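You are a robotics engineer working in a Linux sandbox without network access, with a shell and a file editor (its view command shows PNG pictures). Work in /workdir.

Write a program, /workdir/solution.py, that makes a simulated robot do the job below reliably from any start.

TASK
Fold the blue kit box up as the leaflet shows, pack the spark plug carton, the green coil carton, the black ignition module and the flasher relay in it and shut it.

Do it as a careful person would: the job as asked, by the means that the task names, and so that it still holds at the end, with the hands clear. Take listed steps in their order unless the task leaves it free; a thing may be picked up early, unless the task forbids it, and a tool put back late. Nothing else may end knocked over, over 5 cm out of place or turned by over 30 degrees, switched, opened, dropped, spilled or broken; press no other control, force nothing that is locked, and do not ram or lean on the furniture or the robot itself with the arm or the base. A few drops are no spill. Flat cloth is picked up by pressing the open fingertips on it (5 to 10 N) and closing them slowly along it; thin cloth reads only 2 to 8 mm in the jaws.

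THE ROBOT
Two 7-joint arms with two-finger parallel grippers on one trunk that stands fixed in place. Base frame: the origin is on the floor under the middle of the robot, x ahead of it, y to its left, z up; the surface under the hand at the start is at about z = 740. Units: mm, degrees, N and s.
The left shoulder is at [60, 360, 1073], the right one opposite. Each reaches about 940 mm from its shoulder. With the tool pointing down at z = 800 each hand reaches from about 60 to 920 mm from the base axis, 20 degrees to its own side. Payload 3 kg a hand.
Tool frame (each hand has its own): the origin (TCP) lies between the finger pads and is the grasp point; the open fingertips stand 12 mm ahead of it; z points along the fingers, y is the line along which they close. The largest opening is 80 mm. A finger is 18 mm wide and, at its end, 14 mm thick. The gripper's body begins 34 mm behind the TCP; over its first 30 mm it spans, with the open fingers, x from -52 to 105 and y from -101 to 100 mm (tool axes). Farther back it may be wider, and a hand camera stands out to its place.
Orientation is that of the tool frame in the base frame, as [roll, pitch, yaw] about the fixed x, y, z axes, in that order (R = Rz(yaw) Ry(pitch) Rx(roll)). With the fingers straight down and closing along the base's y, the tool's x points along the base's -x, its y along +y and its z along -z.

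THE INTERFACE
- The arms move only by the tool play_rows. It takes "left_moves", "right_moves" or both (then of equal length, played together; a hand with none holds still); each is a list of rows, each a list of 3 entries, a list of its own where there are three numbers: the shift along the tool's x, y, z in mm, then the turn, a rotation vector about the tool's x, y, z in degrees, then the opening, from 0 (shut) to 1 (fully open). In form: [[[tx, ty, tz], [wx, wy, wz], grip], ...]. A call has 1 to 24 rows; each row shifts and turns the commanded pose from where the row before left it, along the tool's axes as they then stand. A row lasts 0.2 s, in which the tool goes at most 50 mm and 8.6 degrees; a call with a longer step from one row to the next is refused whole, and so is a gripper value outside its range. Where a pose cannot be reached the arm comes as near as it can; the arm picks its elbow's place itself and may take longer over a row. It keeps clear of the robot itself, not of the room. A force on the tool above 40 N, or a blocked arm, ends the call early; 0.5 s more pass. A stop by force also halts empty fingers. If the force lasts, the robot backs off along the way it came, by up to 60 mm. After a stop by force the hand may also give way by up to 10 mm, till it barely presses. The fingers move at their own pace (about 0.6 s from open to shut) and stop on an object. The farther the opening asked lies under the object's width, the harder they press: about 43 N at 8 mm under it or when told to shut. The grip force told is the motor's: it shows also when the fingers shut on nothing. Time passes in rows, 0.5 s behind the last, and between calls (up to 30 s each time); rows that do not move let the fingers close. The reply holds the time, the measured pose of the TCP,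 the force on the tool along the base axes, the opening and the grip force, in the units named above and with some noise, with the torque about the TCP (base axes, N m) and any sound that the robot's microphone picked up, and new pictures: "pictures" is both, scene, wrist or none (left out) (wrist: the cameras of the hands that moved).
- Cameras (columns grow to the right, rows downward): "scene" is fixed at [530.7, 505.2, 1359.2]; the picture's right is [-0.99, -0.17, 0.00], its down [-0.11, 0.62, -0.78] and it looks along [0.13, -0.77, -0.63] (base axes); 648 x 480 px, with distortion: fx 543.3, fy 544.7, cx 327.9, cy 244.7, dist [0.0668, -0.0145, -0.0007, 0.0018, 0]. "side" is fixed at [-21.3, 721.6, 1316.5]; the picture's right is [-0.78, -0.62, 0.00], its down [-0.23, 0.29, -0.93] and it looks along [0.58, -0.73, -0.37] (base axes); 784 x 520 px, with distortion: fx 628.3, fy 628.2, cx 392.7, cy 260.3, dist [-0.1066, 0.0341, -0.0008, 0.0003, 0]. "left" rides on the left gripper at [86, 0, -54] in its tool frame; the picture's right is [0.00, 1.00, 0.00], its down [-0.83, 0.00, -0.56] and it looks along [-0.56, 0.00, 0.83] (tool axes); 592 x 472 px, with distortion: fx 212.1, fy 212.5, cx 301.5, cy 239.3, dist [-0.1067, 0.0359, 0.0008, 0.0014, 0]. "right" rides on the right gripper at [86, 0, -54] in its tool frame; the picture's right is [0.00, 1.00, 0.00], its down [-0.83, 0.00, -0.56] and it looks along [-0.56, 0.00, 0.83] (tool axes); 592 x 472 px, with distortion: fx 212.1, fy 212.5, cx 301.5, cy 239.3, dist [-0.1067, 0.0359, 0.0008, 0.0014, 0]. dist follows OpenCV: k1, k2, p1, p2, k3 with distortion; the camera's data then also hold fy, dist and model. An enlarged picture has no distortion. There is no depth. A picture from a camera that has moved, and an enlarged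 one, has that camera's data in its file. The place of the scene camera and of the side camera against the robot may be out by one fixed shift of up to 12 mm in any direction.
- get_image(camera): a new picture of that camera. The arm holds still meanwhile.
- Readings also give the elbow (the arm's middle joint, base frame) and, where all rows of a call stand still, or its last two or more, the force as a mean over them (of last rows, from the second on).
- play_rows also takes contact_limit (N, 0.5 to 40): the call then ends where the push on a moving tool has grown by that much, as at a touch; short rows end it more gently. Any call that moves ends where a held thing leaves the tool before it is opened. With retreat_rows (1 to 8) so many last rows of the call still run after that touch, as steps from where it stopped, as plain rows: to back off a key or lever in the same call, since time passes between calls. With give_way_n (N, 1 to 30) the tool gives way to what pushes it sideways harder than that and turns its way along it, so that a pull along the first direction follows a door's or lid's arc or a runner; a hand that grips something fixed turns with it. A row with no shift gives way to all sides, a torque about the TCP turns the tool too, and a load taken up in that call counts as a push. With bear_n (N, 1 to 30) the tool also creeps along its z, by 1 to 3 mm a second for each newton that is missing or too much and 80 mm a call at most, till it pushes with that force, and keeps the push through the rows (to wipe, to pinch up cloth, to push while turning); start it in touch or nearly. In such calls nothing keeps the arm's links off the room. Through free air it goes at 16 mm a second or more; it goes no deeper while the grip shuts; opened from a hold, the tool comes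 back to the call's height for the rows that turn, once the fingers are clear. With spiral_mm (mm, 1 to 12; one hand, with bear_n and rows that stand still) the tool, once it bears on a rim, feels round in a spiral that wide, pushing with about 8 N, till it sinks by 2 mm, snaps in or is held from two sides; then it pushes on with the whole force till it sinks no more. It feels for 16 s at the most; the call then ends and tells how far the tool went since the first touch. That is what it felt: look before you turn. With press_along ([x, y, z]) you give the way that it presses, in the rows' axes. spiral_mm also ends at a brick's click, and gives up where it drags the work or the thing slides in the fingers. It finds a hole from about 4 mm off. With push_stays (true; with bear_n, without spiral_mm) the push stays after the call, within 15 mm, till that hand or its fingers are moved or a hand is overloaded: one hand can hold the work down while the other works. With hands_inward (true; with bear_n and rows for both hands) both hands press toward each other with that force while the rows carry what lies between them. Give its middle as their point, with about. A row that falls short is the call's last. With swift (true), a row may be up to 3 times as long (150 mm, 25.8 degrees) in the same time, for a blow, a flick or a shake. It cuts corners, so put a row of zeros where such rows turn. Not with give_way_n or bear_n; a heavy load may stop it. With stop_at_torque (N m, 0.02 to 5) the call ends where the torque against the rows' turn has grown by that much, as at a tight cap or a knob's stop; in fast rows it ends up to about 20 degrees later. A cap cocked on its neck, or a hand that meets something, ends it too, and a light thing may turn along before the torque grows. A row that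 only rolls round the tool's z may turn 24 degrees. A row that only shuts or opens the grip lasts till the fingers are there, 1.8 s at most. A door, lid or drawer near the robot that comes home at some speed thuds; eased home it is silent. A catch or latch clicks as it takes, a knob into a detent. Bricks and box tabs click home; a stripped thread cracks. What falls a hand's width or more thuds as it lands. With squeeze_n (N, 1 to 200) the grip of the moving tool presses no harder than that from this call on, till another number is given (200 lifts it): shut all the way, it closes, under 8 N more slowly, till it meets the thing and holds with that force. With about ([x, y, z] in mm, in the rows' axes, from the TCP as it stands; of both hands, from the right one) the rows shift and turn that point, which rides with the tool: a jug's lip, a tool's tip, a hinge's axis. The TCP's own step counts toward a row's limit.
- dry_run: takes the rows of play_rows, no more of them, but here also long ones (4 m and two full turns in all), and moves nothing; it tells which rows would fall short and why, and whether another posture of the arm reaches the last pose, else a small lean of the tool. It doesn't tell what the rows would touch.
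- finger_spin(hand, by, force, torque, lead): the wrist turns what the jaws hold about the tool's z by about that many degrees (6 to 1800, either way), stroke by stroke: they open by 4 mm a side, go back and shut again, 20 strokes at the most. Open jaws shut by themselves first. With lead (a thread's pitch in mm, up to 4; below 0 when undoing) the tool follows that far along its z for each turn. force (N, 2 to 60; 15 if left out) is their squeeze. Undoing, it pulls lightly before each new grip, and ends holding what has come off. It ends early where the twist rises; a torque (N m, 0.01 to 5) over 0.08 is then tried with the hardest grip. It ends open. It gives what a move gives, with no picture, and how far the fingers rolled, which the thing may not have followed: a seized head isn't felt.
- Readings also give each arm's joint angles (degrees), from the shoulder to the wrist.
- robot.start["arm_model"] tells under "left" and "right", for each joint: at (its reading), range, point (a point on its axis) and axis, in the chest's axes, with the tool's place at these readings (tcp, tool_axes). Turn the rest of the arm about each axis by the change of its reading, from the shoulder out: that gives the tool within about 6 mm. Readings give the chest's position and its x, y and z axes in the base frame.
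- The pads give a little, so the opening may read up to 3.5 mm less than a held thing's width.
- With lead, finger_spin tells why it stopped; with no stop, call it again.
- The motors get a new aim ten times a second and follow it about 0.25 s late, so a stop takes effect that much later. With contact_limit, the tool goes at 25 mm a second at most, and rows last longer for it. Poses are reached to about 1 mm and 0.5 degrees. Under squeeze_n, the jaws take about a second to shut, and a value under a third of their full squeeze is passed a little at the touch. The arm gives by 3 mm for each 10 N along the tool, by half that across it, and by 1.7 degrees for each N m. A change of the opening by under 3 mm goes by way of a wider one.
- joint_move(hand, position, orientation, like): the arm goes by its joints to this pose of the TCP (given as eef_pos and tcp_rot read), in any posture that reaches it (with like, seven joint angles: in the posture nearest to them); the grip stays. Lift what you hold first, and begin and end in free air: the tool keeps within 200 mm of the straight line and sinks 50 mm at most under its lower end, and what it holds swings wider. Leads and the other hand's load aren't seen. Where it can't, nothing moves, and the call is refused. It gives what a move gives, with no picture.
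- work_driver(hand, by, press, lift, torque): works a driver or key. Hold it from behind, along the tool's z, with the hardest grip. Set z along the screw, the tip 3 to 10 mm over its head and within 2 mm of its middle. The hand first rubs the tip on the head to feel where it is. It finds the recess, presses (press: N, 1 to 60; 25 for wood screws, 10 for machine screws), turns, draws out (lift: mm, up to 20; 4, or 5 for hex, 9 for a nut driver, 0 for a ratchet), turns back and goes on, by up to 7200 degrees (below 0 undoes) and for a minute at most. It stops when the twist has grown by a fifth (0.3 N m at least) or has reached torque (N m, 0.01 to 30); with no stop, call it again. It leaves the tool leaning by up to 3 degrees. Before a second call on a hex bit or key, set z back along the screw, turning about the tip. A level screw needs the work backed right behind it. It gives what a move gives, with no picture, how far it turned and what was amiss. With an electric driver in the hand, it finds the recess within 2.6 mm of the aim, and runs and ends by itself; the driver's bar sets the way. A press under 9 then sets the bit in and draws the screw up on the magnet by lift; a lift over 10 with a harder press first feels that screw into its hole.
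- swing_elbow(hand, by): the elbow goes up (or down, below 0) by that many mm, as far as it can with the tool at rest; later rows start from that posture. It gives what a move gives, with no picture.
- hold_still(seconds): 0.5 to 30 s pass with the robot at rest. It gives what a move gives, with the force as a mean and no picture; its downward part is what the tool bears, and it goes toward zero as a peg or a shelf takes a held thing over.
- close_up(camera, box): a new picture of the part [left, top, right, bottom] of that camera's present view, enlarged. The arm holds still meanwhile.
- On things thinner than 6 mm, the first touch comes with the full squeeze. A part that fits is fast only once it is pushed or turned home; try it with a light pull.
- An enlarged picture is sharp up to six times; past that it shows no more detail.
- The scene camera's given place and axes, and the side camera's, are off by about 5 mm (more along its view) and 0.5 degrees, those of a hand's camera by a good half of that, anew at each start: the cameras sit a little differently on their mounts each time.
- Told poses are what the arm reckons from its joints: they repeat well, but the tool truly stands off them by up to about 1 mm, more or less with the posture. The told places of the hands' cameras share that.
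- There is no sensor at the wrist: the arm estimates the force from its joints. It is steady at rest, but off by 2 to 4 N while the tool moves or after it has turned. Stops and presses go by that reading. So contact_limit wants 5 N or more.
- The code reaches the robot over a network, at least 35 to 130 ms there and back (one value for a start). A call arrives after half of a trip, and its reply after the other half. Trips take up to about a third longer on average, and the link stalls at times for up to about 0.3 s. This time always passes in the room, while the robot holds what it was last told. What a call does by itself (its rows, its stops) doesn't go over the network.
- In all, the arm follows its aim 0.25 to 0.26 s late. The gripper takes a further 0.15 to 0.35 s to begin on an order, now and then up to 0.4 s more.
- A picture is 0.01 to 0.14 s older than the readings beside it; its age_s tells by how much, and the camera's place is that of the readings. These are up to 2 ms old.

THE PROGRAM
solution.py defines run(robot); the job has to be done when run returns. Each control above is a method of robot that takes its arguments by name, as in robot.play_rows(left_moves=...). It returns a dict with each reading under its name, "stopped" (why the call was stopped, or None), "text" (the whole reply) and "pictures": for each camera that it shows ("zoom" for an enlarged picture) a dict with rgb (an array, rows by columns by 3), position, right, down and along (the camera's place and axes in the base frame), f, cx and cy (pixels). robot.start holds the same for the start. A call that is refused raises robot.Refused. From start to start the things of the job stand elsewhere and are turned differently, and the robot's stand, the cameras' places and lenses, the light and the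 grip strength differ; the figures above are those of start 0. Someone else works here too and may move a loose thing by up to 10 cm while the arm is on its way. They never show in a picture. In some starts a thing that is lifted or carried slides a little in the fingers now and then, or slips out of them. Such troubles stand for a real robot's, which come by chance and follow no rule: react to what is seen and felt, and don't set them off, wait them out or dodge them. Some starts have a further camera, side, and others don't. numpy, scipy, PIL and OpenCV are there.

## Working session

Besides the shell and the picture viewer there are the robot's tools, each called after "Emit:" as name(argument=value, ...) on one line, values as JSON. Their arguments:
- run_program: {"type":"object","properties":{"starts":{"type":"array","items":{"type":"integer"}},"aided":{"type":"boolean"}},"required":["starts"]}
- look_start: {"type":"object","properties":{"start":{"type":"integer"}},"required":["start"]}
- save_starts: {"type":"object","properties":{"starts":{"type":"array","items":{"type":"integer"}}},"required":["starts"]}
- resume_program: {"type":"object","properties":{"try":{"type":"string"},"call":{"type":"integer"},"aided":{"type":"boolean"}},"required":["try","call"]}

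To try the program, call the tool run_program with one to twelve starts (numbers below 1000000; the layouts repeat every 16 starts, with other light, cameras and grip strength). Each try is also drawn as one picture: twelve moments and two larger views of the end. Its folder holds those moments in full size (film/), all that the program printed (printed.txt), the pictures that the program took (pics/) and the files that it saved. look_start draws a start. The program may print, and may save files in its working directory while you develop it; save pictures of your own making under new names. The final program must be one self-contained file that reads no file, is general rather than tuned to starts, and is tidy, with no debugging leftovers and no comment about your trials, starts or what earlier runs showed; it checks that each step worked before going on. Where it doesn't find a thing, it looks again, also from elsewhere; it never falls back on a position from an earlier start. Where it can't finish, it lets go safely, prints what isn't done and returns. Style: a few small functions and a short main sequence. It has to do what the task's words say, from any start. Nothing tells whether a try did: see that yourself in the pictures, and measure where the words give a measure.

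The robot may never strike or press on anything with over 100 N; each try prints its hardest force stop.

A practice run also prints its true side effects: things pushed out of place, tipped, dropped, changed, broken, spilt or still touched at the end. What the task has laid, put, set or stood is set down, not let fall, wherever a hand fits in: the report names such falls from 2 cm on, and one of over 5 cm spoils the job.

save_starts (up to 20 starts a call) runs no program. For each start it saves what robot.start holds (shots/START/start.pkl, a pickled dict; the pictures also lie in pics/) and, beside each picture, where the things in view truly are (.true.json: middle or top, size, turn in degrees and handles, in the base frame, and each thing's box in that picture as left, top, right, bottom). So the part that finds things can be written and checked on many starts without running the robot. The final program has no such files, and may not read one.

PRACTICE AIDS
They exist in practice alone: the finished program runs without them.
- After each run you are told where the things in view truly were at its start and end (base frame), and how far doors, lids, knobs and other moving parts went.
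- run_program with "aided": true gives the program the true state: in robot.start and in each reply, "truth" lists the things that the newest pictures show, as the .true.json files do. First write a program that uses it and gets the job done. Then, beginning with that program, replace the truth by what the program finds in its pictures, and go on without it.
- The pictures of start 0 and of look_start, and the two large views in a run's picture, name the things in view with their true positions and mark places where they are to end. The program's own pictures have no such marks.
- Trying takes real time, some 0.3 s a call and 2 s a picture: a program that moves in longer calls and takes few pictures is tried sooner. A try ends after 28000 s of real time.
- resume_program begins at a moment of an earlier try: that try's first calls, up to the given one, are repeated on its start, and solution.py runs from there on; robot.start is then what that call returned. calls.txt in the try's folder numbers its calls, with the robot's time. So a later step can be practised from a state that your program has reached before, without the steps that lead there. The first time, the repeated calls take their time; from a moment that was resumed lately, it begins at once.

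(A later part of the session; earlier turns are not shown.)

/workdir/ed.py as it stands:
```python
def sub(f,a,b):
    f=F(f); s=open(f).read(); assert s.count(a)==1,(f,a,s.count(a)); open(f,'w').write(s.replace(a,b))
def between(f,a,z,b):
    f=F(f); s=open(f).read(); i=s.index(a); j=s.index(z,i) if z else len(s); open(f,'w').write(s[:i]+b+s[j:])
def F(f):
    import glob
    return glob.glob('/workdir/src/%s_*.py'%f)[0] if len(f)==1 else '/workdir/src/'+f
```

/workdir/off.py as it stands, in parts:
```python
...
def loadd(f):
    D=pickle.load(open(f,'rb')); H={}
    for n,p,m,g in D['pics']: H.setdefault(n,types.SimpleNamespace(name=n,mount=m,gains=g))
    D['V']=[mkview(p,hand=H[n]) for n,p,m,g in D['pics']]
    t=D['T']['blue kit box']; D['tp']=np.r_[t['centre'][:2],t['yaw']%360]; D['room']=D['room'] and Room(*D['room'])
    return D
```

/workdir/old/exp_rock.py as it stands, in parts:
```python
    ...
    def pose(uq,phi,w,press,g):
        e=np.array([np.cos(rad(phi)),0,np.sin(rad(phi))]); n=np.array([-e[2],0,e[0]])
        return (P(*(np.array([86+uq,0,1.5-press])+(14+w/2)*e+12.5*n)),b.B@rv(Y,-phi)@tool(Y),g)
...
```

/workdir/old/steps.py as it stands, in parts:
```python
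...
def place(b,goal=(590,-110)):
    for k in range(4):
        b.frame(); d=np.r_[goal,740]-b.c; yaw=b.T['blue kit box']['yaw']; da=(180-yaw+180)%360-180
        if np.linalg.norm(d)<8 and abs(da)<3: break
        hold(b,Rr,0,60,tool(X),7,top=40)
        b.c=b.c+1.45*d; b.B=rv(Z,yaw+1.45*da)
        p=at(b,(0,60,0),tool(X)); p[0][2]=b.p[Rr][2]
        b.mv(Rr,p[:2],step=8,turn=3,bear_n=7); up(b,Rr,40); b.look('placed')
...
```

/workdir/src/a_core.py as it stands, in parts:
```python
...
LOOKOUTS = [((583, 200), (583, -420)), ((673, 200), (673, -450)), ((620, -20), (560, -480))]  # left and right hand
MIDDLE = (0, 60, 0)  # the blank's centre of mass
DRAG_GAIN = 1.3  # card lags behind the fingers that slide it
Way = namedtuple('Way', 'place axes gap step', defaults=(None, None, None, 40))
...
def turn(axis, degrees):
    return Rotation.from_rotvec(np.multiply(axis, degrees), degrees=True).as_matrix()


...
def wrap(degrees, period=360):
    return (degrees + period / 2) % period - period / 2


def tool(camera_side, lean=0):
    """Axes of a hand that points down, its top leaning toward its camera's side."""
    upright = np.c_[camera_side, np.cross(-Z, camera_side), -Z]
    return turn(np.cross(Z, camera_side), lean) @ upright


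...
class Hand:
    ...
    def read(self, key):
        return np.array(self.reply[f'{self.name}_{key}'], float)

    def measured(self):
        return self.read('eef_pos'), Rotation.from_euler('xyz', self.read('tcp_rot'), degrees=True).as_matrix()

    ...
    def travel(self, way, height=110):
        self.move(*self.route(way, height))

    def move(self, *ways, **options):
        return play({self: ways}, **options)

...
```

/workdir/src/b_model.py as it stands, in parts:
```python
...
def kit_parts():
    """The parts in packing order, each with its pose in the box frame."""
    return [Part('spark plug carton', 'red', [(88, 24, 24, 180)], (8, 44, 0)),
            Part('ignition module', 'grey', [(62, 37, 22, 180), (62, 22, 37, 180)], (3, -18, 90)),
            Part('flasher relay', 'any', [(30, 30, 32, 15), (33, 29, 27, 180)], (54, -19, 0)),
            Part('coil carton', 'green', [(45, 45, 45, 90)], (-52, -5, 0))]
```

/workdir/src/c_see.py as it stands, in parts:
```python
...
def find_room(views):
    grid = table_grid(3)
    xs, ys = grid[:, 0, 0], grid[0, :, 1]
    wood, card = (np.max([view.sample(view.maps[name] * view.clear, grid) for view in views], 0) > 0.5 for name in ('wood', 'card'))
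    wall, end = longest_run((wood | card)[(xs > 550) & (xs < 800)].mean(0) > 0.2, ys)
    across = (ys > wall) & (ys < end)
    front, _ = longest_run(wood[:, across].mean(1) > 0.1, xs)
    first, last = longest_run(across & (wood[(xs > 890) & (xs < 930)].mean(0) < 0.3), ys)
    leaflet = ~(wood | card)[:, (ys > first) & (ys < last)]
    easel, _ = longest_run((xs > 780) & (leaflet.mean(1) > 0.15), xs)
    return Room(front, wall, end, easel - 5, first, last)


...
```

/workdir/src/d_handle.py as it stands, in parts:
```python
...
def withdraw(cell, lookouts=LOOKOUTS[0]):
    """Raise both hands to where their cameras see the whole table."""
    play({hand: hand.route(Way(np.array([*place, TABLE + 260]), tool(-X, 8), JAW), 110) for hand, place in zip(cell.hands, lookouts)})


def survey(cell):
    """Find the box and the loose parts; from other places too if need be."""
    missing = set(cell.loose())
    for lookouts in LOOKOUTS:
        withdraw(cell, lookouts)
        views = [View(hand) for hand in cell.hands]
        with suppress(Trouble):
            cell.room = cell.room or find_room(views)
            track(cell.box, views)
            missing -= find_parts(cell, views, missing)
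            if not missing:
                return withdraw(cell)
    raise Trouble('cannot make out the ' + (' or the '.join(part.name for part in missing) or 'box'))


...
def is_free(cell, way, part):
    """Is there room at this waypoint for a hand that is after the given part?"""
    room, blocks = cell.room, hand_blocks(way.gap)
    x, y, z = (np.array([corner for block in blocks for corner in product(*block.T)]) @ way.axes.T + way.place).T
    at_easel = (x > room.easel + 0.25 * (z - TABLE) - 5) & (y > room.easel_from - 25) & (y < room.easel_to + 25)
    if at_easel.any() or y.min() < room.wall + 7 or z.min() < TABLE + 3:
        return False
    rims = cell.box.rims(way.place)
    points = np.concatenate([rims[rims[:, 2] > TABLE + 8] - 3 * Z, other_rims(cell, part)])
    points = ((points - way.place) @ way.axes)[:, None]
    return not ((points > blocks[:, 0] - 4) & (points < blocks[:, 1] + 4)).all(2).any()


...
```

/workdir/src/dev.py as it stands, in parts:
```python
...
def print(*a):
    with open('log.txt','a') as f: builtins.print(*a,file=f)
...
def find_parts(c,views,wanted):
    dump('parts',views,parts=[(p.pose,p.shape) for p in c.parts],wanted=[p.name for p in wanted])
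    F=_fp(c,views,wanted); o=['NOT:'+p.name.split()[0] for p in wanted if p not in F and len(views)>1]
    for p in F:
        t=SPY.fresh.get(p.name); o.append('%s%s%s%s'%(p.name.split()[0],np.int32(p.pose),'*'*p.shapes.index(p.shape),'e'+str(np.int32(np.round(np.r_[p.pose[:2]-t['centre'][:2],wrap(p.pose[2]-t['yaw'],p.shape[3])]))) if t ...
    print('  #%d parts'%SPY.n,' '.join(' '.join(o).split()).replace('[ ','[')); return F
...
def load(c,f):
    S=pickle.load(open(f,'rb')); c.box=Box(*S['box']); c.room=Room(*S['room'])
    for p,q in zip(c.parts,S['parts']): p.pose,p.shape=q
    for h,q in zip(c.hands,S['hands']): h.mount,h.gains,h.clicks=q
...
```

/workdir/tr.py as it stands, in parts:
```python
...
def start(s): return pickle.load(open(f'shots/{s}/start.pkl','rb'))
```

Emit:
run_program(starts=[9], aided=true)

```text
start 9: the program ran to its end; ended at 12 s after 9 calls; force stops 0; side effects: room door leaf is still touched; picture: runs/055_start9/film.png
truly, at the start (base frame, mm): blue kit box middle [667.0, -218.0, 741.0], turned -6.0 degrees; spark plug carton middle [727.0, -511.0, 752.0], turned -112.0 degrees; blue kit box inside top [667.0, -217.0, 742.0], turned -6.0 degrees; green coil carton middle [570.0, -546.0, 762.0], turned -95.0 degrees; black ignition module middle [673.0, 182.0, 751.0], turned -128.0 degrees; flasher relay middle [547.0, 131.0, 760.0], turned -85.0 degrees; blue kit box lid flap middle [695.0, 71.0, 741.0], turned to 0.0 degrees (shut 90.0, open 0.0); blue kit box left lid wing middle [584.0, -8.0, 741.0], turned to 0.0 degrees (shut 90.0, open 0.0); blue kit box lid middle [686.0, -22.0, 741.0], turned to 0.0 degrees (shut 90.0, open 0.0); blue kit box left front ear middle [546.0, -308.0, 741.0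], turned to -0.0 degrees (shut 90.0, open 0.0); blue kit box left back ear middle [566.0, -108.0, 741.0], turned to 0.0 degrees (shut 90.0, open 0.0); blue kit box inner wall middle [652.0, -375.0, 741.0], turned to -0.0 degrees (shut 90.0, open 0.0); blue kit box wall top middle [654.0, -347.0, 741.0], turned to -0.0 degrees (shut 90.0, open 0.0); blue kit box right lid wing middle [789.0, -28.0, 741.0], turned to 0.0 degrees (shut 90.0, open 0.0); blue kit box back wall middle [677.0, -118.0, 741.0], turned to -0.0 degrees (shut 90.0, open 0.0); blue kit box left side middle [555.0, -207.0, 741.0], turned to -0.0 degrees (shut 90.0, open 0.0)
truly, at the end (base frame, mm): blue kit box middle [667.0, -218.0, 741.0], turned -6.0 degrees; spark plug carton middle [727.0, -511.0, 752.0], turned -112.0 degrees; blue kit box inside top [667.0, -217.0, 742.0], turned -6.0 degrees; green coil carton middle [570.0, -546.0, 762.0], turned -95.0 degrees; black ignition module middle [673.0, 182.0, 751.0], turned -128.0 degrees; flasher relay middle [547.0, 131.0, 760.0], turned -85.0 degrees; blue kit box inner wall middle [652.0, -375.0, 741.0], turned to -0.0 degrees (shut 90.0, open 0.0); blue kit box wall top middle [654.0, -347.0, 741.0], turned to -0.0 degrees (shut 90.0, open 0.0); blue kit box right front ear middle [768.0, -330.0, 741.0], turned to -0.0 degrees (shut 90.0, open 0.0); blue kit box front wall middle [657.0, -319.0, 741.0], turned to -0.0 degrees (shut 90.0, open 0.0); blue kit box left front ear middle [546.0, -308.0, 741.0], turned to -0.0 degrees (shut 90.0, open 0.0); blue kit box right side middle [779.0, -229.0, 741.0], turned to -0.0 degrees (shut 90.0, open 0.0); blue kit box lid flap middle [695.0, 71.0, 741.0], turned to 0.0 degrees (shut 90.0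, open 0.0); blue kit box left lid wing middle [584.0, -8.0, 741.0], turned to 0.0 degrees (shut 90.0, open 0.0); box leaflet middle [967.0, -276.0, 873.0], turned -88.0 degrees; blue kit box left side middle [555.0, -207.0, 741.0], turned to -0.0 degrees (shut 90.0, open 0.0)
truly, parts that move: blue kit box lid flap turns from 90 (shut) to 0 (open) degrees: 0 at the start, 0 to 0 on the way, 0 at the end; blue kit box left lid wing turns from 90 (shut) to 0 (open) degrees: 0 at the start, 0 to 0 on the way, 0 at the end; blue kit box lid turns from 90 (shut) to 0 (open) degrees: 0 at the start, 0 to 0 on the way, 0 at the end; blue kit box left front ear turns from 90 (shut) to 0 (open) degrees: -0 at the start, -0 to -0 on the way, -0 at the end; blue kit box left back ear turns from 90 (shut) to 0 (open) degrees: 0 at the start, 0 to 0 on the way, 0 at the end; blue kit box inner wall turns from 90 (shut) to 0 (open) degrees: -0 at the start, -0 to -0 on the way, -0 at the end; blue kit box wall top turns from 90 (shut) to 0 (open) degrees: -0 at the start, -0 to -0 on the way, -0 at the end; blue kit box right lid wing turns from 90 (shut) to 0 (open) degrees: 0 at the start, 0 to 0 on the way, 0 at the end
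```

```bash
cd /workdir && ./lg 220
```

```text
/workdir/runs/055_start9
STEP 0 slide_blank #0 t=0 real 0
  room [ 499. -636.  267.  863. -489.  -69.]
  #3 t=2 box lr [ 664.2 -215.1  353.1] err [-2.8  2.9 -0.9] 
  #3 parts flasher[875 -79 11]e[328 -211 6] coil[565 -542 -7]e[-4 3 -2] ignition[678 182 60]e[6 0 8] spark[721 -507 67]e[-5 3 0]
    #8 t=12 stopped in row 10 (right hand): the arm was blocke ['the right forearm leant on something, up to 28 N', 'stopped in row 10 (right hand): the arm was blocked; the commanded pose is now the measured one'] r [ 7
  #8 pick spark plug carton right [ 704.4 -496.8  878.7] roll 59 lean 1 w 48.1
#8 , line 606, in pick
    hand.travel(grasp, 120)
    ~~~~~~~~~~~^^^^^^^^^^^^
  File "solution.py", line 120, in travel
    self.move(*self.route(way, height))
    ~~~~~~~~~^^^^^^^^^^^^^^^^^^^^^^^^^^
  File "solution.py", line 123, in move
    return play({self: ways}, **options)
  File "solution.py", line 158, in play
    raise (Slip if 'left the tool' in fault else Trouble)(fault)
<run_path>.Trouble: stopped in row 10 (right hand): the arm was blocked; the commanded pose is now the measured one
```

View /workdir/runs/055_start9/film.png

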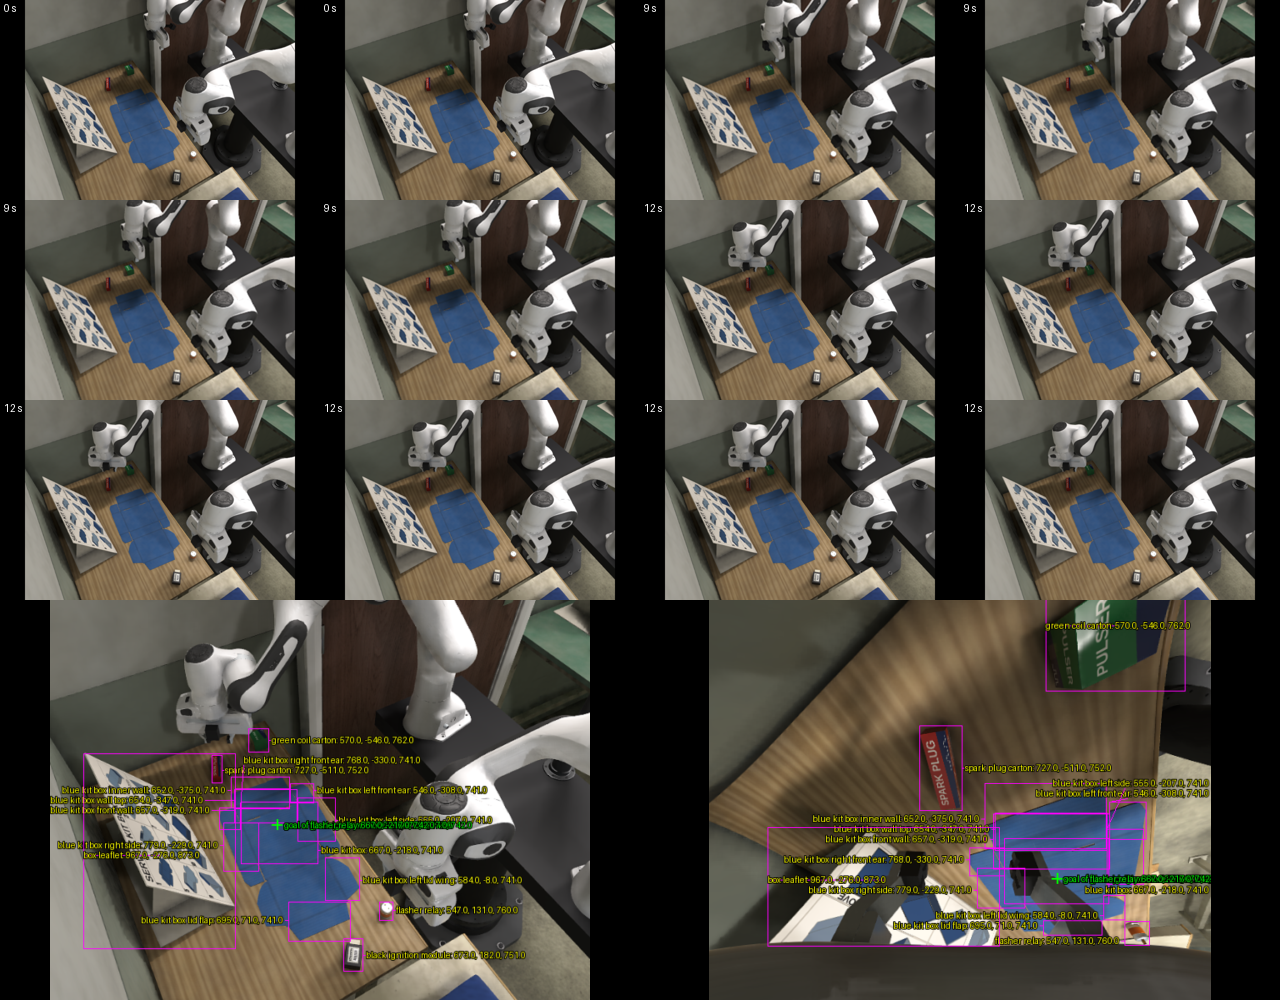

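```bash
cd /workdir && ls runs/055_start9/pics runs/055_start9/film; cat off.py mont.py
```

```text
runs/055_start9/film:
00_0s.png
01_0s.png
02_9s.png
03_9s.png
04_9s.png
05_9s.png
06_12s.png
07_12s.png
08_12s.png
09_12s.png
10_12s.png
11_12s.png

runs/055_start9/pics:
000_left.json
000_left.png
000_right.json
000_right.png
000_scene.json
000_scene.png
000_side.json
000_side.png
002_left.json
002_left.png
003_right.json
003_right.png
010_scene.json
010_scene.png
import sys,glob,pickle,time,types
src=''.join(open(f).read() for f in sorted(glob.glob('/workdir/src/[a-e]_*.py')))
exec(compile(src,'all','exec'))
np.set_printoptions(precision=2,suppress=True,linewidth=200)
def mkview(pic,name='left',mount=None,hand=None):
    h=hand or types.SimpleNamespace(name=name,mount=np.zeros(6) if mount is None else mount)
    h.robot=types.SimpleNamespace(get_image=lambda camera:{'pictures':{camera:pic}})
    return View(h)
def tdict(*trs):
    T={}
    for tr in trs:
        if isinstance(tr,dict): tr=tr.get('things',tr)
        for t in tr: T[t['name'].replace('blue kit box ','').replace('right ','near ').replace('left ','far ').replace('lid ','').replace('black ','').replace('green ','')]=t
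    return T
def overlay(v,box=None,parts=(),s=1):
    im=cv2.resize(v.picture['rgb'],None,fx=s,fy=s,interpolation=cv2.INTER_CUBIC)
    if box is not None:
        P=box.rims(v.eye)
        for q,d in zip(v.project(P),v.edge_distance(P)):
            if abs(q).max()<2000: cv2.circle(im,tuple(np.int32(((q+.5)*s-.5)*16)),14,(0,255,0) if abs(d)<1 else (255,0,0) if d<0 else (255,255,0),-1,cv2.LINE_AA,4)
    for p in parts:
        if p.pose is not None: cv2.polylines(im,[cv2.convexHull(np.int32(np.clip((v.project(p.corners(p.pose))+.5)*s-.5,-3000,3000)*16))],True,(255,0,255),1,cv2.LINE_AA,4)
    return im
def save(ims,cols,f='pics/a.png'):
    ims=list(ims)+[ims[0]*0]*(-len(ims)%cols)
    cv2.imwrite(f,np.vstack([np.hstack(ims[i:i+cols]) for i in range(0,len(ims),cols)])[...,::-1])
def loadd(f):
    D=pickle.load(open(f,'rb')); H={}
    for n,p,m,g in D['pics']: H.setdefault(n,types.SimpleNamespace(name=n,mount=m,gains=g))
    D['V']=[mkview(p,hand=H[n]) for n,p,m,g in D['pics']]
    t=D['T']['blue kit box']; D['tp']=np.r_[t['centre'][:2],t['yaw']%360]; D['room']=D['room'] and Room(*D['room'])
    return D
import sys
from PIL import Image
def mont(files,out,cols=3,scale=1.0):
    ims=[Image.open(f).convert('RGB') for f in files]
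    w=max(i.width for i in ims); h=max(i.height for i in ims)
    W=Image.new('RGB',(w*min(cols,len(ims)),h*((len(ims)+cols-1)//cols)))
    for k,i in enumerate(ims): W.paste(i,(w*(k%cols),h*(k//cols)))
    if scale!=1: W=W.resize((int(W.width*scale),int(W.height*scale)),Image.LANCZOS)
    W.save(out)
if __name__=='__main__':
    mont(sys.argv[4:],sys.argv[1],int(sys.argv[2]),float(sys.argv[3]))
```

```bash
cd /workdir && python3 mont.py pics/a.png 2 1 runs/055_start9/pics/000_side.png runs/055_start9/pics/010_scene.png runs/055_start9/pics/002_left.png runs/055_start9/pics/003_right.png; cat runs/055_start9/pics/010_scene.json | head -c 900; cat cam.py; ls shots; python3 -c "
import pickle
s=pickle.load(open('shots/9/start.pkl','rb')); print(s['arm_model']['right']); print(s['right_elbow'],s['right_eef_pos'])"
```

```text
{"position": [952.4, 530.6, 1895.0], "right": [-0.8644, 0.5028, 0.0], "down": [0.4036, 0.6938, -0.5964], "along": [-0.2999, -0.5155, -0.8027], "f": 602.6, "cx": 327.9, "cy": 244.7, "fy": 604.1, "dist": [0.0668, -0.0145, -0.0007, 0.0018, 0], "model": "radial", "age_s": 0.107}import numpy as np, cv2
def project(pic,P):
    d=np.asarray(P,float)-pic['position']; z=d@np.asarray(pic['along']); x=d@np.asarray(pic['right'])/z; y=d@np.asarray(pic['down'])/z
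    k=pic.get('dist')
    if k is not None:
        r=x*x+y*y; s=1+k[0]*r+k[1]*r*r+k[4]*r**3
        x,y=x*s+2*k[2]*x*y+k[3]*(r+2*x*x),y*s+k[2]*(r+2*y*y)+2*k[3]*x*y
    return np.stack([pic['cx']+pic['f']*x,pic['cy']+pic.get('fy',pic['f'])*y],-1)
def ortho(pic,o,u,v,ur,vr,res):
    U,V=np.meshgrid(np.arange(*ur,res),np.arange(*vr,res))
    q=project(pic,np.asarray(o)+U[...,None]*np.asarray(u)+V[...,None]*np.asarray(v)).astype(np.float32)
    return cv2.remap(pic['rgb'],q[...,0],q[...,1],cv2.INTER_LINEAR)
def grid(im,ur,vr,res,d):
    im=np.ascontiguousarray(im); o=im.copy()
    for u in range(int(np.ceil(ur[0]/d))*d,ur[1],d):
        x=int(round((u-ur[0])/res)); cv2.line(o,(x,0),(x,im.shape[0]),(255,255,255),1)
    for v in range(int(np.ceil(vr[0]/d))*d,vr[1],d):
        y=int(round((v-vr[0])/res)); cv2.line(o,(0,y),(im.shape[1],y),(255,255,255),1)
    o=cv2.addWeighted(o,.3,im,.7,0)
    for u in range(int(np.ceil(ur[0]/d))*d,ur[1],d): cv2.putText(o,str(u),(int((u-ur[0])/res)-10,12),0,.4,(255,255,0),1)
    for v in range(int(np.ceil(vr[0]/d))*d,vr[1],d): cv2.putText(o,str(v),(0,int((v-vr[0])/res)+4),0,.4,(255,255,0),1)
    return o
0
1
10
11
12
13
14
15
2
3
4
5
6
7
8
9
{'at': [-8.89, -25.33, 0.82, 152.71, 0.39, 52.71, -8.41], 'range': [[-164.0, 164.0], [-99.0, 99.0], [-164.0, 164.0], [6.0, 174.0], [-164.0, 164.0], [-33.0, 179.0], [-209.0, 119.0]], 'point': [[60.0, -360.0, 0.0], [60.0, -360.0, 0.0], [-73.6, -339.1, 285.6], [0.3, -349.5, 320.9], [351.8, -400.8, 153.3], [351.8, -400.8, 153.3], [438.6, -413.7, 46.2]], 'axis': [[0.0, 0.0, 1.0], [0.1545, 0.988, 0.0], [-0.4227, 0.0661, 0.9039], [0.1416, 0.9899, -0.0062], [0.7861, -0.1163, -0.6071], [0.1457, 0.9893, -0.0007], [-0.0017, -0.0005, -1.0]], 'slides': [False, False, False, False, False, False, False], 'tcp': [438.5, -413.7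, -53.8], 'tool_axes': [[-1.0, -0.0005, 0.0017], [-0.0005, 1.0, -0.0005], [-0.0017, -0.0005, -1.0]]}
[-0.1, -349.1, 1394.0] [438.5, -413.6, 1019.3]
```

View /workdir/pics/a.png

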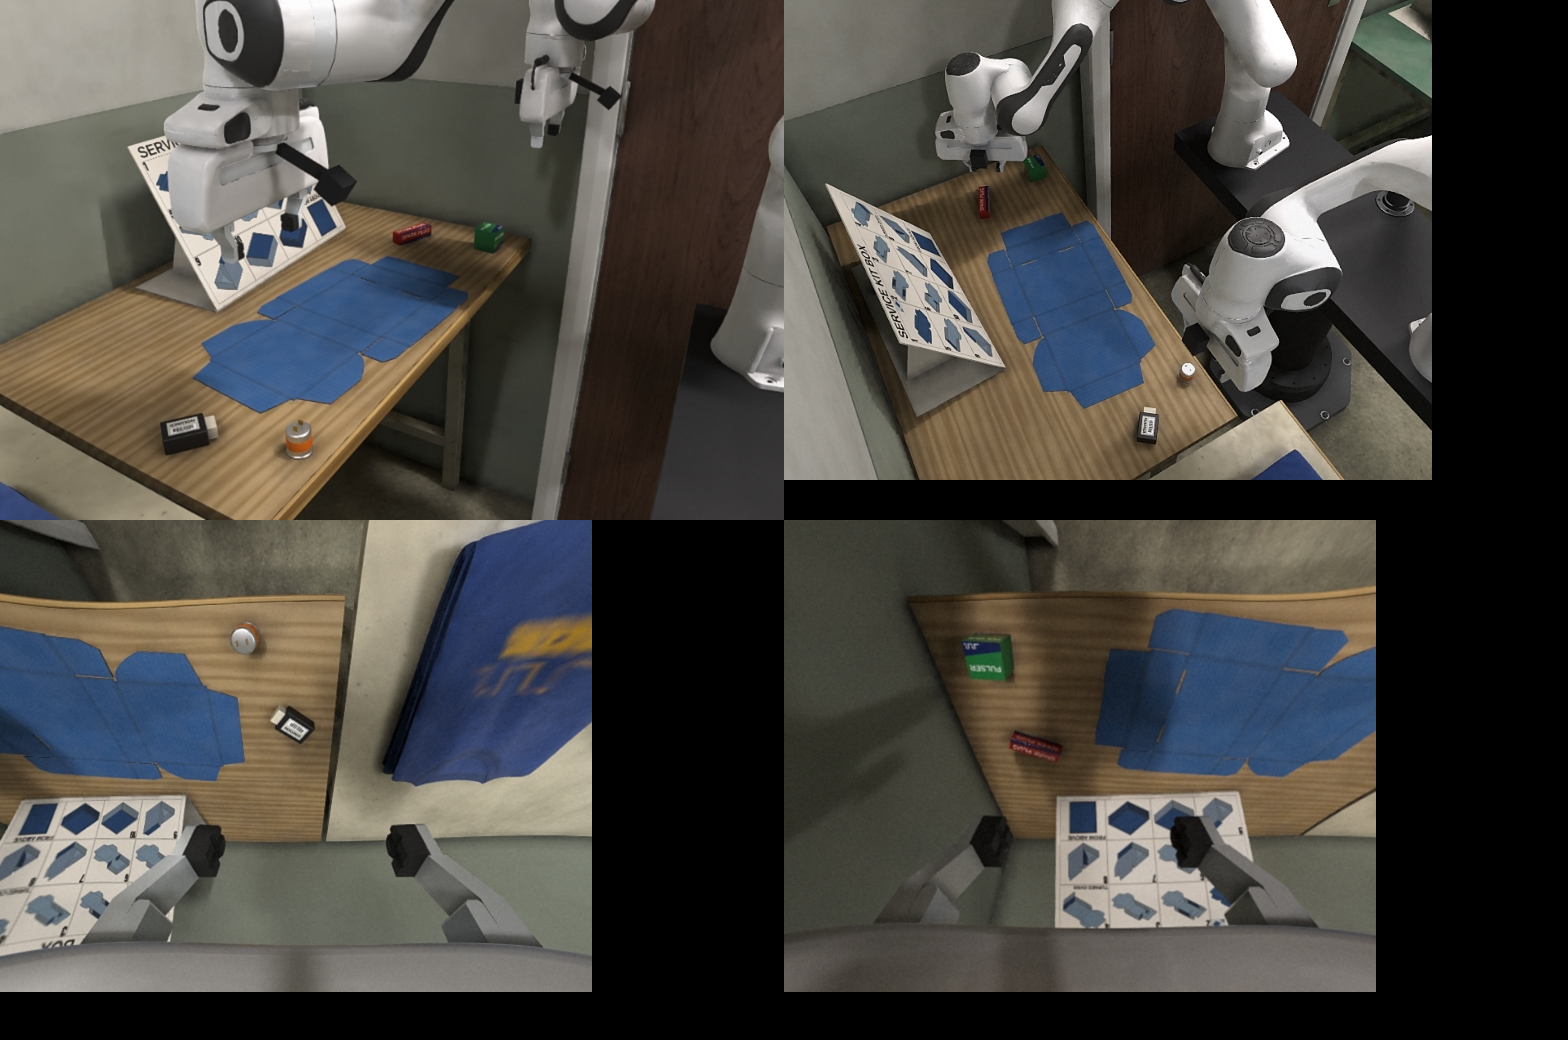

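```bash
cd /workdir && cat > x1.py <<'E'
def exp(c):
    h=c.right
    def rep(tag): print(tag,h.read('eef_pos'),'elbow',h.read('elbow'),h.read('joint angles'),h.reply['t'])
    rep('contact')
    h.move(Way(np.array([650,-420,900.])))
    withdraw(c); rep('home')
    for k in (25,45):
        like=h.read('joint angles'); like[0]=-7+k; like[2]=-k
        h.reply=SPY.joint_move(hand='right',position=h.read('eef_pos').tolist(),orientation=h.read('tcp_rot').tolist(),like=like.tolist()); h.place,h.axes=h.measured(); rep('swung')
        for p,ax in (((600,-450,860),tool(-X)),((720,-470,860),tool(-Y)),((720,-510,830),tool(-Y)),((720,-560,830),tool(Y)),((560,-560,830),tool(Y)),((560,-560,830),tool(Y,20)),((600,-350,780),tool(-Y,15)),((600,-170,780),tool(-Y,15))):
            try: h.travel(Way(np.array(p,float),ax)); h.move(Way(np.array(p,float))); rep('  at')
            except Trouble as e: rep('  FAIL'); h.move(Way(h.place+40*Y))
        withdraw(c); rep('home')
E
./mx x1.py
```

```text
(no output)
```

Emit:
resume_program(try="055_start9", call=8)

```text
start 9: the program ran to its end; ended at 85 s after 40 calls; force stops 0; side effects: none; picture: runs/056_start9/film.png
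truly, at the start (base frame, mm): blue kit box middle [667.0, -218.0, 741.0], turned -6.0 degrees; spark plug carton middle [727.0, -511.0, 752.0], turned -112.0 degrees; blue kit box inside top [667.0, -217.0, 742.0], turned -6.0 degrees; green coil carton middle [570.0, -546.0, 762.0], turned -95.0 degrees; black ignition module middle [673.0, 182.0, 751.0], turned -128.0 degrees; flasher relay middle [547.0, 131.0, 760.0], turned -85.0 degrees; blue kit box lid flap middle [695.0, 71.0, 741.0], turned to 0.0 degrees (shut 90.0, open 0.0); blue kit box left lid wing middle [584.0, -8.0, 741.0], turned to 0.0 degrees (shut 90.0, open 0.0); blue kit box lid middle [686.0, -22.0, 741.0], turned to 0.0 degrees (shut 90.0, open 0.0); blue kit box left front ear middle [546.0, -308.0, 741.0], turned to -0.0 degrees (shut 90.0, open 0.0); blue kit box left back ear middle [566.0, -108.0, 741.0], turned to 0.0 degrees (shut 90.0, open 0.0); blue kit box inner wall middle [652.0, -375.0, 741.0], turned to -0.0 degrees (shut 90.0, open 0.0); blue kit box wall top middle [654.0, -347.0, 741.0], turned to -0.0 degrees (shut 90.0, open 0.0); blue kit box right lid wing middle [789.0, -28.0, 741.0], turned to 0.0 degrees (shut 90.0, open 0.0); blue kit box back wall middle [677.0, -118.0, 741.0], turned to -0.0 degrees (shut 90.0, open 0.0); blue kit box left side middle [555.0, -207.0, 741.0], turned to -0.0 degrees (shut 90.0, open 0.0)
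truly, at the end (base frame, mm): blue kit box middle [667.0, -218.0, 741.0], turned -6.0 degrees; spark plug carton middle [727.0, -511.0, 752.0], turned -112.0 degrees; blue kit box inside top [667.0, -217.0, 742.0], turned -6.0 degrees; green coil carton middle [570.0, -546.0, 762.0], turned -95.0 degrees; black ignition module middle [673.0, 182.0, 751.0], turned -128.0 degrees; flasher relay middle [547.0, 131.0, 760.0], turned -85.0 degrees; blue kit box inner wall middle [652.0, -375.0, 741.0], turned to -0.0 degrees (shut 90.0, open 0.0); blue kit box wall top middle [654.0, -347.0, 741.0], turned to -0.0 degrees (shut 90.0, open 0.0); blue kit box left front ear middle [546.0, -308.0, 741.0], turned to -0.0 degrees (shut 90.0, open 0.0); blue kit box front wall middle [657.0, -319.0, 741.0], turned to -0.0 degrees (shut 90.0, open 0.0); blue kit box lid flap middle [695.0, 71.0, 741.0], turned to 0.0 degrees (shut 90.0, open 0.0); blue kit box left lid wing middle [584.0, -8.0, 741.0], turned to 0.0 degrees (shut 90.0, open 0.0); blue kit box right front ear middle [768.0, -330.0, 741.0], turned to -0.0 degrees (shut 90.0, open 0.0); blue kit box left side middle [555.0, -207.0, 741.0], turned to -0.0 degrees (shut 90.0, open 0.0); blue kit box lid middle [686.0, -22.0, 741.0], turned to 0.0 degrees (shut 90.0, open 0.0); blue kit box right side middle [779.0, -229.0, 741.0], turned to -0.0 degrees (shut 90.0, open 0.0)
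truly, parts that move: blue kit box lid flap turns from 90 (shut) to 0 (open) degrees: 0 at the start, 0 to 0 on the way, 0 at the end; blue kit box left lid wing turns from 90 (shut) to 0 (open) degrees: 0 at the start, 0 to 0 on the way, 0 at the end; blue kit box lid turns from 90 (shut) to 0 (open) degrees: 0 at the start, 0 to 0 on the way, 0 at the end; blue kit box left front ear turns from 90 (shut) to 0 (open) degrees: -0 at the start, -0 to -0 on the way, -0 at the end; blue kit box left back ear turns from 90 (shut) to 0 (open) degrees: 0 at the start, 0 to 0 on the way, 0 at the end; blue kit box inner wall turns from 90 (shut) to 0 (open) degrees: -0 at the start, -0 to -0 on the way, -0 at the end; blue kit box wall top turns from 90 (shut) to 0 (open) degrees: -0 at the start, -0 to -0 on the way, -0 at the end; blue kit box right lid wing turns from 90 (shut) to 0 (open) degrees: 0 at the start, 0 to 0 on the way, 0 at the end
```

```bash
cd /workdir && ./lg 220
```

```text
/workdir/runs/056_start9
contact [ 704.3 -496.8  878.9] elbow [ 290.9 -420.1 1296. ] [-16.   32.2   4.2 102.6  -2.2  44.6 -69.9] 11.7
    #1 t=13 None ['the right forearm leant on something, up to 16 N'] r [ 648.9 -421.   899.1] F[-2.3  0.9  1. ] w48.1
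home [ 582.8 -420.1  999.2] elbow [ 132.  -368.  1392.1] [ -8.5  -1.9   1.7 134.5   1.7  39.5  -7.9] 15.2
swung [ 583.  -420.   999.3] elbow [ 130.9 -371.9 1391.1] [ 15.   -2.  -21.7 134.4   0.5  39.6  -7.2] 16.7
  at [ 599.3 -450.   859.9] elbow [ 245.1 -349.  1341.9] [ 12.7  20.6 -21.6 127.8  13.4  33.6 -18.6] 19.1
  at [ 719.3 -470.5  860.4] elbow [ 309.  -395.8 1280.9] [  -7.3   35.8   -2.5   99.4    2.5   45.  -100.9] 23.0
    #9 t=25 None ['the right forearm leant on something, up to 5 N'] r [ 719.6 -510.7  829.6] F[-0.8  2.   3.5] w80.0
  at [ 719.6 -510.7  829.6] elbow [ 321.  -413.1 1260.9] [ -10.6   40.1   -2.5   97.     2.7   42.9 -104.3] 25.1
  at [ 719.5 -560.5  829.9] elbow [ 346.1 -350.  1229.9] [ 11.3  48.7 -34.1  91.6  33.4  50.2  54.5] 32.1
  at [ 559.3 -560.2  829.5] elbow [ 275.1 -339.  1318.1] [ 19.7  29.1 -39.5 127.7  34.   33.9  44.7] 34.9
  at [ 559.1 -560.5  830.1] elbow [ 281.  -269.9 1296. ] [ 37.8  36.7 -51.8 132.7  22.5  21.5  62.4] 37.1
    #17 t=42 stopped in row 16 (right hand): the arm was blocke ['the right forearm leant on something, up to 32 N', 'stopped in row 16 (right hand): the arm was blocked (forearm on something outside); the commanded pose
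  FAIL [ 581.2 -434.   850.8] elbow [ 223.  -414.2 1350.8] [-26.5  17.5  17.5 143.9   3.4   0.2 -20.7] 41.5
  at [ 599.  -169.6  780. ] elbow [ 315.9 -410.  1270. ] [-21.9  40.5  36.  123.1 -20.4  21.9 -64.3] 46.5
home [ 582.6 -419.9  999.7] elbow [ 131.9 -361.  1390.9] [-42.3  -2.3  35.5 134.4   3.6  39.8  -9. ] 49.8
swung [ 582.9 -419.3  999.8] elbow [ 130.9 -373.9 1390.9] [ 24.1  -2.2 -30.8 134.4  -0.4  39.7  -6.3] 52.9
  at [ 599.9 -450.1  859.5] elbow [ 247.  -339.1 1340. ] [ 17.4  21.5 -26.2 127.4  17.1  34.5 -21.1] 55.3
  at [ 719.6 -470.8  859.7] elbow [ 312.  -382.  1279.8] [  -2.2   36.2   -8.2   99.2    6.7   45.3 -103.2] 59.3
  at [ 719.7 -510.9  831.1] elbow [ 324.  -399.  1261.1] [  -6.    40.4   -7.8   96.7    7.2   43.6 -106.8] 61.3
  at [ 719.2 -561.   830.4] elbow [ 349.  -336.  1222.9] [ 15.2  50.9 -39.3  91.4  38.9  52.   51.8] 68.2
  at [ 558.7 -560.5  830.1] elbow [ 278.8 -321.8 1312.1] [ 24.8  31.4 -44.6 127.4  39.4  35.7  41.4] 70.9
  at [ 558.8 -560.8  829.2] elbow [ 284.  -257.8 1288.1] [ 40.2  38.9 -53.6 132.4  28.9  22.4  57.7] 73.1
    #36 t=77 stopped in row 17 (right hand): the arm was blocke ['the right forearm leant on something, up to 29 N', 'stopped in row 17 (right hand): the arm was blocked (forearm on something outside); the commanded pose
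  FAIL [ 583.2 -439.3  850.3] elbow [ 223.1 -421.  1348.9] [-30.5  18.1  21.7 142.7  11.    2.  -34.6] 76.9
    #37 t=78 None ['the right forearm leant on something, up to 8 N'] r [ 582.3 -400.5  850. ] F[-0.5 -0.7  2.7] w80.0
  at [ 601.1 -170.   779.7] elbow [ 314.  -397.  1275.1] [-18.3  39.1  33.  123.1 -14.2  21.1 -68.5] 81.9
home [ 582.6 -421.4  999.6] elbow [ 131.8 -363.2 1392. ] [-35.4  -2.2  28.5 134.5   3.5  39.3  -8.8] 85.3
```

```bash
cd /workdir && cat > ik.py <<'E'
from off import *
M=pickle.load(open('shots/9/start.pkl','rb'))['arm_model']['right']
def fk(q):
    R=np.eye(3); t=np.array([0,0,1073.]); P=[]
    for a,q0,p,ax in zip(q,M['at'],M['point'],M['axis']):
        p=np.array(p); P.append(R@p+t); Q=turn(ax,a-q0); t=t+R@(p-Q@p); R=R@Q
    return R@M['tcp']+t,R@np.array(M['tool_axes']).T,P
def ik(p,A,ey,q):
    def f(q):
        t,R,P=fk(q); return np.r_[t-p,5*Rotation.from_matrix(R.T@A).as_rotvec(degrees=True),P[3][1]-ey]
    s=least_squares(f,q); return s.x,s.cost
if __name__=='__main__':
  for p in ((583,-420,1000),):
    q=[70,20,-80,134,20,40,-10]
    for ey in (-320,-280,-240,-200): q,c=ik(p,tool(-X,8),ey,q); print(ey,np.round(q),c,fk(q)[2][3])
E
python3 ik.py
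```

```text
-320 [  95.    9. -102.  134.   15.   41.  -18.] 4.718181110080203e-21 [ 137.83 -320.   1387.64]
-280 [ 89.  17. -96. 133.  26.  43. -25.] 6.100710320107515e-26 [ 144.09 -280.   1378.26]
-240 [ 86.  25. -95. 132.  36.  47. -32.] 2.5542074398457214e-24 [ 151.41 -240.   1362.66]
-200 [ 84.  34. -95. 131.  46.  53. -39.] 7.38922311170203e-26 [ 160.17 -200.   1339.5 ]
```

```bash
cd /workdir && cat > x1.py <<'E'
def exp(c):
    h=c.right
    def rep(tag): print(tag,np.int32(h.read('eef_pos')),'elbow',np.int32(h.read('elbow')),np.int32(h.read('joint angles')),h.reply['t'])
    h.move(Way(np.array([650,-420,900.])))
    withdraw(c)
    A=(((600,-170,830),tool(-Y,15)),((720,-350,780),tool(-Y,15)),((460,-350,780),tool(-Y,15)),((590,-430,780),tool(-Y)),((590,-430,780),tool(-Y,8)),((590,-380,900),tool(-Y,45)),((590,-160,900),tool(-Y,20)))
    B=(((720,-510,830),tool(-Y)),((720,-520,830),tool(-X)),((720,-560,830),tool(Y)),((560,-520,830),tool(-X)))
    for like,seq in (([86,25,-95,132,36,47,-32],A),([86,25,-95,132,36,47,-32],B)):
        h.reply=SPY.joint_move(hand='right',position=h.read('eef_pos').tolist(),orientation=h.read('tcp_rot').tolist(),like=like); h.place,h.axes=h.measured(); rep('swung')
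        for p,ax in seq:
            try: h.travel(Way(np.array(p,float),ax)); h.move(Way(np.array(p,float))); rep('  at')
            except Trouble as e: rep('  FAIL'); h.move(Way(h.place+40*Y))
        withdraw(c); rep('home')
E
./mx x1.py
```

```text
(no output)
```

Emit:
resume_program(try="055_start9", call=8)

```text
start 9: the program ran to its end; ended at 63 s after 28 calls; force stops 0; side effects: none; picture: runs/057_start9/film.png
truly, at the start (base frame, mm): blue kit box middle [667.0, -218.0, 741.0], turned -6.0 degrees; spark plug carton middle [727.0, -511.0, 752.0], turned -112.0 degrees; blue kit box inside top [667.0, -217.0, 742.0], turned -6.0 degrees; green coil carton middle [570.0, -546.0, 762.0], turned -95.0 degrees; black ignition module middle [673.0, 182.0, 751.0], turned -128.0 degrees; flasher relay middle [547.0, 131.0, 760.0], turned -85.0 degrees; blue kit box lid flap middle [695.0, 71.0, 741.0], turned to 0.0 degrees (shut 90.0, open 0.0); blue kit box left lid wing middle [584.0, -8.0, 741.0], turned to 0.0 degrees (shut 90.0, open 0.0); blue kit box lid middle [686.0, -22.0, 741.0], turned to 0.0 degrees (shut 90.0, open 0.0); blue kit box left front ear middle [546.0, -308.0, 741.0], turned to -0.0 degrees (shut 90.0, open 0.0); blue kit box left back ear middle [566.0, -108.0, 741.0], turned to 0.0 degrees (shut 90.0, open 0.0); blue kit box inner wall middle [652.0, -375.0, 741.0], turned to -0.0 degrees (shut 90.0, open 0.0); blue kit box wall top middle [654.0, -347.0, 741.0], turned to -0.0 degrees (shut 90.0, open 0.0); blue kit box right lid wing middle [789.0, -28.0, 741.0], turned to 0.0 degrees (shut 90.0, open 0.0); blue kit box back wall middle [677.0, -118.0, 741.0], turned to -0.0 degrees (shut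 90.0, open 0.0); blue kit box left side middle [555.0, -207.0, 741.0], turned to -0.0 degrees (shut 90.0, open 0.0)
truly, at the end (base frame, mm): blue kit box middle [667.0, -218.0, 741.0], turned -6.0 degrees; spark plug carton middle [727.0, -511.0, 752.0], turned -112.0 degrees; blue kit box inside top [667.0, -217.0, 742.0], turned -6.0 degrees; green coil carton middle [570.0, -546.0, 762.0], turned -95.0 degrees; black ignition module middle [673.0, 182.0, 751.0], turned -128.0 degrees; flasher relay middle [547.0, 131.0, 760.0], turned -85.0 degrees; blue kit box inner wall middle [652.0, -375.0, 741.0], turned to -0.0 degrees (shut 90.0, open 0.0); blue kit box wall top middle [654.0, -347.0, 741.0], turned to -0.0 degrees (shut 90.0, open 0.0); blue kit box left front ear middle [546.0, -308.0, 741.0], turned to -0.0 degrees (shut 90.0, open 0.0); blue kit box front wall middle [657.0, -319.0, 741.0], turned to -0.0 degrees (shut 90.0, open 0.0); blue kit box lid flap middle [695.0, 71.0, 741.0], turned to 0.0 degrees (shut 90.0, open 0.0); blue kit box left lid wing middle [584.0, -8.0, 741.0], turned to 0.0 degrees (shut 90.0, open 0.0); blue kit box right front ear middle [768.0, -330.0, 741.0], turned to -0.0 degrees (shut 90.0, open 0.0); blue kit box left side middle [555.0, -207.0, 741.0], turned to -0.0 degrees (shut 90.0, open 0.0); blue kit box lid middle [686.0, -22.0, 741.0], turned to 0.0 degrees (shut 90.0, open 0.0); blue kit box right side middle [779.0, -229.0, 741.0], turned to -0.0 degrees (shut 90.0, open 0.0)
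truly, parts that move: blue kit box lid flap turns from 90 (shut) to 0 (open) degrees: 0 at the start, 0 to 0 on the way, 0 at the end; blue kit box left lid wing turns from 90 (shut) to 0 (open) degrees: 0 at the start, 0 to 0 on the way, 0 at the end; blue kit box lid turns from 90 (shut) to 0 (open) degrees: 0 at the start, 0 to 0 on the way, 0 at the end; blue kit box left front ear turns from 90 (shut) to 0 (open) degrees: -0 at the start, -0 to -0 on the way, -0 at the end; blue kit box left back ear turns from 90 (shut) to 0 (open) degrees: 0 at the start, 0 to 0 on the way, 0 at the end; blue kit box inner wall turns from 90 (shut) to 0 (open) degrees: -0 at the start, -0 to -0 on the way, -0 at the end; blue kit box wall top turns from 90 (shut) to 0 (open) degrees: -0 at the start, -0 to -0 on the way, -0 at the end; blue kit box right lid wing turns from 90 (shut) to 0 (open) degrees: 0 at the start, 0 to 0 on the way, 0 at the end
```

```bash
cd /workdir && ./lg 220
```

```text
/workdir/runs/057_start9
    #1 t=13 None ['the right forearm leant on something, up to 12 N'] r [ 649.2 -421.   899.3] F[-2.   1.   0.9] w48.1
swung [ 582 -419  999] elbow [ 150 -243 1364] [ 85  24 -94 132  35  47 -31] 19.4
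  at [ 600 -170  830] elbow [ 230 -207 1305] [  54   32  -37  121   55   40 -113] 23.3
  at [ 720 -351  780] elbow [ 338 -264 1215] [  28   52  -35   95   56   53 -126] 26.3
  at [ 460 -351  779] elbow [ 227 -266 1337] [  45   23  -40  147   69   31 -147] 29.8
  at [ 589 -430  780] elbow [ 289 -250 1278] [  38   39  -41  125   49   33 -131] 32.5
  at [ 590 -431  780] elbow [ 294 -271 1282] [  32   38  -39  123   54   38 -138] 34.9
  at [ 589 -380  900] elbow [ 256 -338 1333] [  21   24  -38  120   61   73 -144] 37.7
  at [ 589 -160  899] elbow [ 202 -256 1348] [  51   19  -34  125   48   41 -108] 40.4
home [ 582 -419 1000] elbow [ 127 -390 1391] [ 55  -4 -61 134  -5  39  -3] 43.6
swung [ 582 -418 1001] elbow [ 149 -240 1364] [ 86  24 -95 132  35  46 -31] 45.4
  at [ 719 -510  829] elbow [ 340 -318 1236] [  18   47  -37   95   36   49 -123] 49.3
  at [ 719 -520  829] elbow [ 348 -285 1208] [ 26  55 -49  93  49  55 -40] 53.4
  at [ 719 -560  828] elbow [ 361 -279 1172] [ 28  64 -59  89  60  63  43] 57.4
  at [ 559 -520  830] elbow [ 278 -258 1292] [ 41  38 -57 128  52  41 -52] 61.5
home [ 583 -420 1000] elbow [ 153 -230 1358] [ 85  26 -94 132  38  48 -33] 63.2
```

```bash
cd /workdir
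python3 - <<'E'
from ed import *
sub('a',"MIDDLE =","POSTURES = {'left': (-17, 0, 0, 132, 0, 40, -17), 'right': (87, 21, -95, 133, 31, 45, -28)}  # right elbow in, off the wall\nMIDDLE =")
sub('a',"    def move(self,",'''    def recover_posture(self):
        """Bring the elbow, which wanders as the hand rolls, back to its place."""
        if np.abs(self.read('joint angles') - POSTURES[self.name])[[1, 4]].max() > 10:
            self.reply = self.robot.joint_move(hand=self.name, position=self.read('eef_pos').tolist(),
                                               orientation=self.read('tcp_rot').tolist(), like=list(POSTURES[self.name]))
            self.place, self.axes = self.measured()

    def move(self,''')
sub('d',"""zip(cell.hands, lookouts)})
""","""zip(cell.hands, lookouts)})
    for hand in cell.hands:
        hand.recover_posture()
""")
sub('d',"""                return withdraw(cell)
""","""                return None if lookouts is LOOKOUTS[0] else withdraw(cell)
""")
sub('c',"easel - 5, first, last)","easel - 5, first - 25, last + 25)")
sub('d',"(y > room.easel_from - 25) & (y < room.easel_to + 25)","(y > room.easel_from) & (y < room.easel_to)")
E
cat > t3.py <<'E'
from off import *
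def cellof(D):
    c=types.SimpleNamespace(parts=kit_parts(),room=D['room'])
    for p,q in zip(c.parts,D['parts']): p.pose,p.shape=q
    return c
def perr(c,F,T):
    return ' '.join('%s%s%s'%(p.name.split()[0],'*'*p.shapes.index(p.shape),np.int32(np.round(np.r_[p.pose[:2]-T[p.name]['centre'][:2],wrap(p.pose[2]-T[p.name]['yaw'],p.shape[3])])) if p.name in T else '?') for p in c.parts if p in F)
if __name__=='__main__':
  for f in sys.argv[1:]:
    D=loadd(f); c=cellof(D)
    if f.endswith(('03_parts.pkl','04_parts.pkl','05_parts.pkl')): c.room=find_room(D['V'])
    t=time.time(); F=find_parts(c,D['V'],[p for p in c.parts if p.name in D.get('wanted',[p.name])]); print(f[5:],perr(c,F,D['T']),'%.1f'%(time.time()-t))
E
python3 t3.py runs/05[25]*/d*parts.pkl; ./mk 0 4
```

```text
052_start0/d0003_parts.pkl spark[ 1  2 -1] ignition[ 5  4 -1] flasher[ 0  4 -4] coil[-2  2 -2] 1.0
052_start0/d0009_parts.pkl spark[-1  2  1] 0.6
052_start0/d0023_parts.pkl spark[1 2 0] ignition[4 4 1] flasher[1 4 6] coil[ 0  2 -2] 1.1
052_start0/d0028_parts.pkl ignition[ 2 -2 -1] flasher[-2 -1 -3] 0.4
052_start0/d0042_parts.pkl spark[1 2 0] ignition[ 5  4 -2] flasher[0 4 6] coil[-1  2 -3] 1.0
055_start9/d0003_parts.pkl spark[-5  3  0] ignition[6 0 8] flasher[2 0 6] coil[-4  3 -2] 0.7
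```

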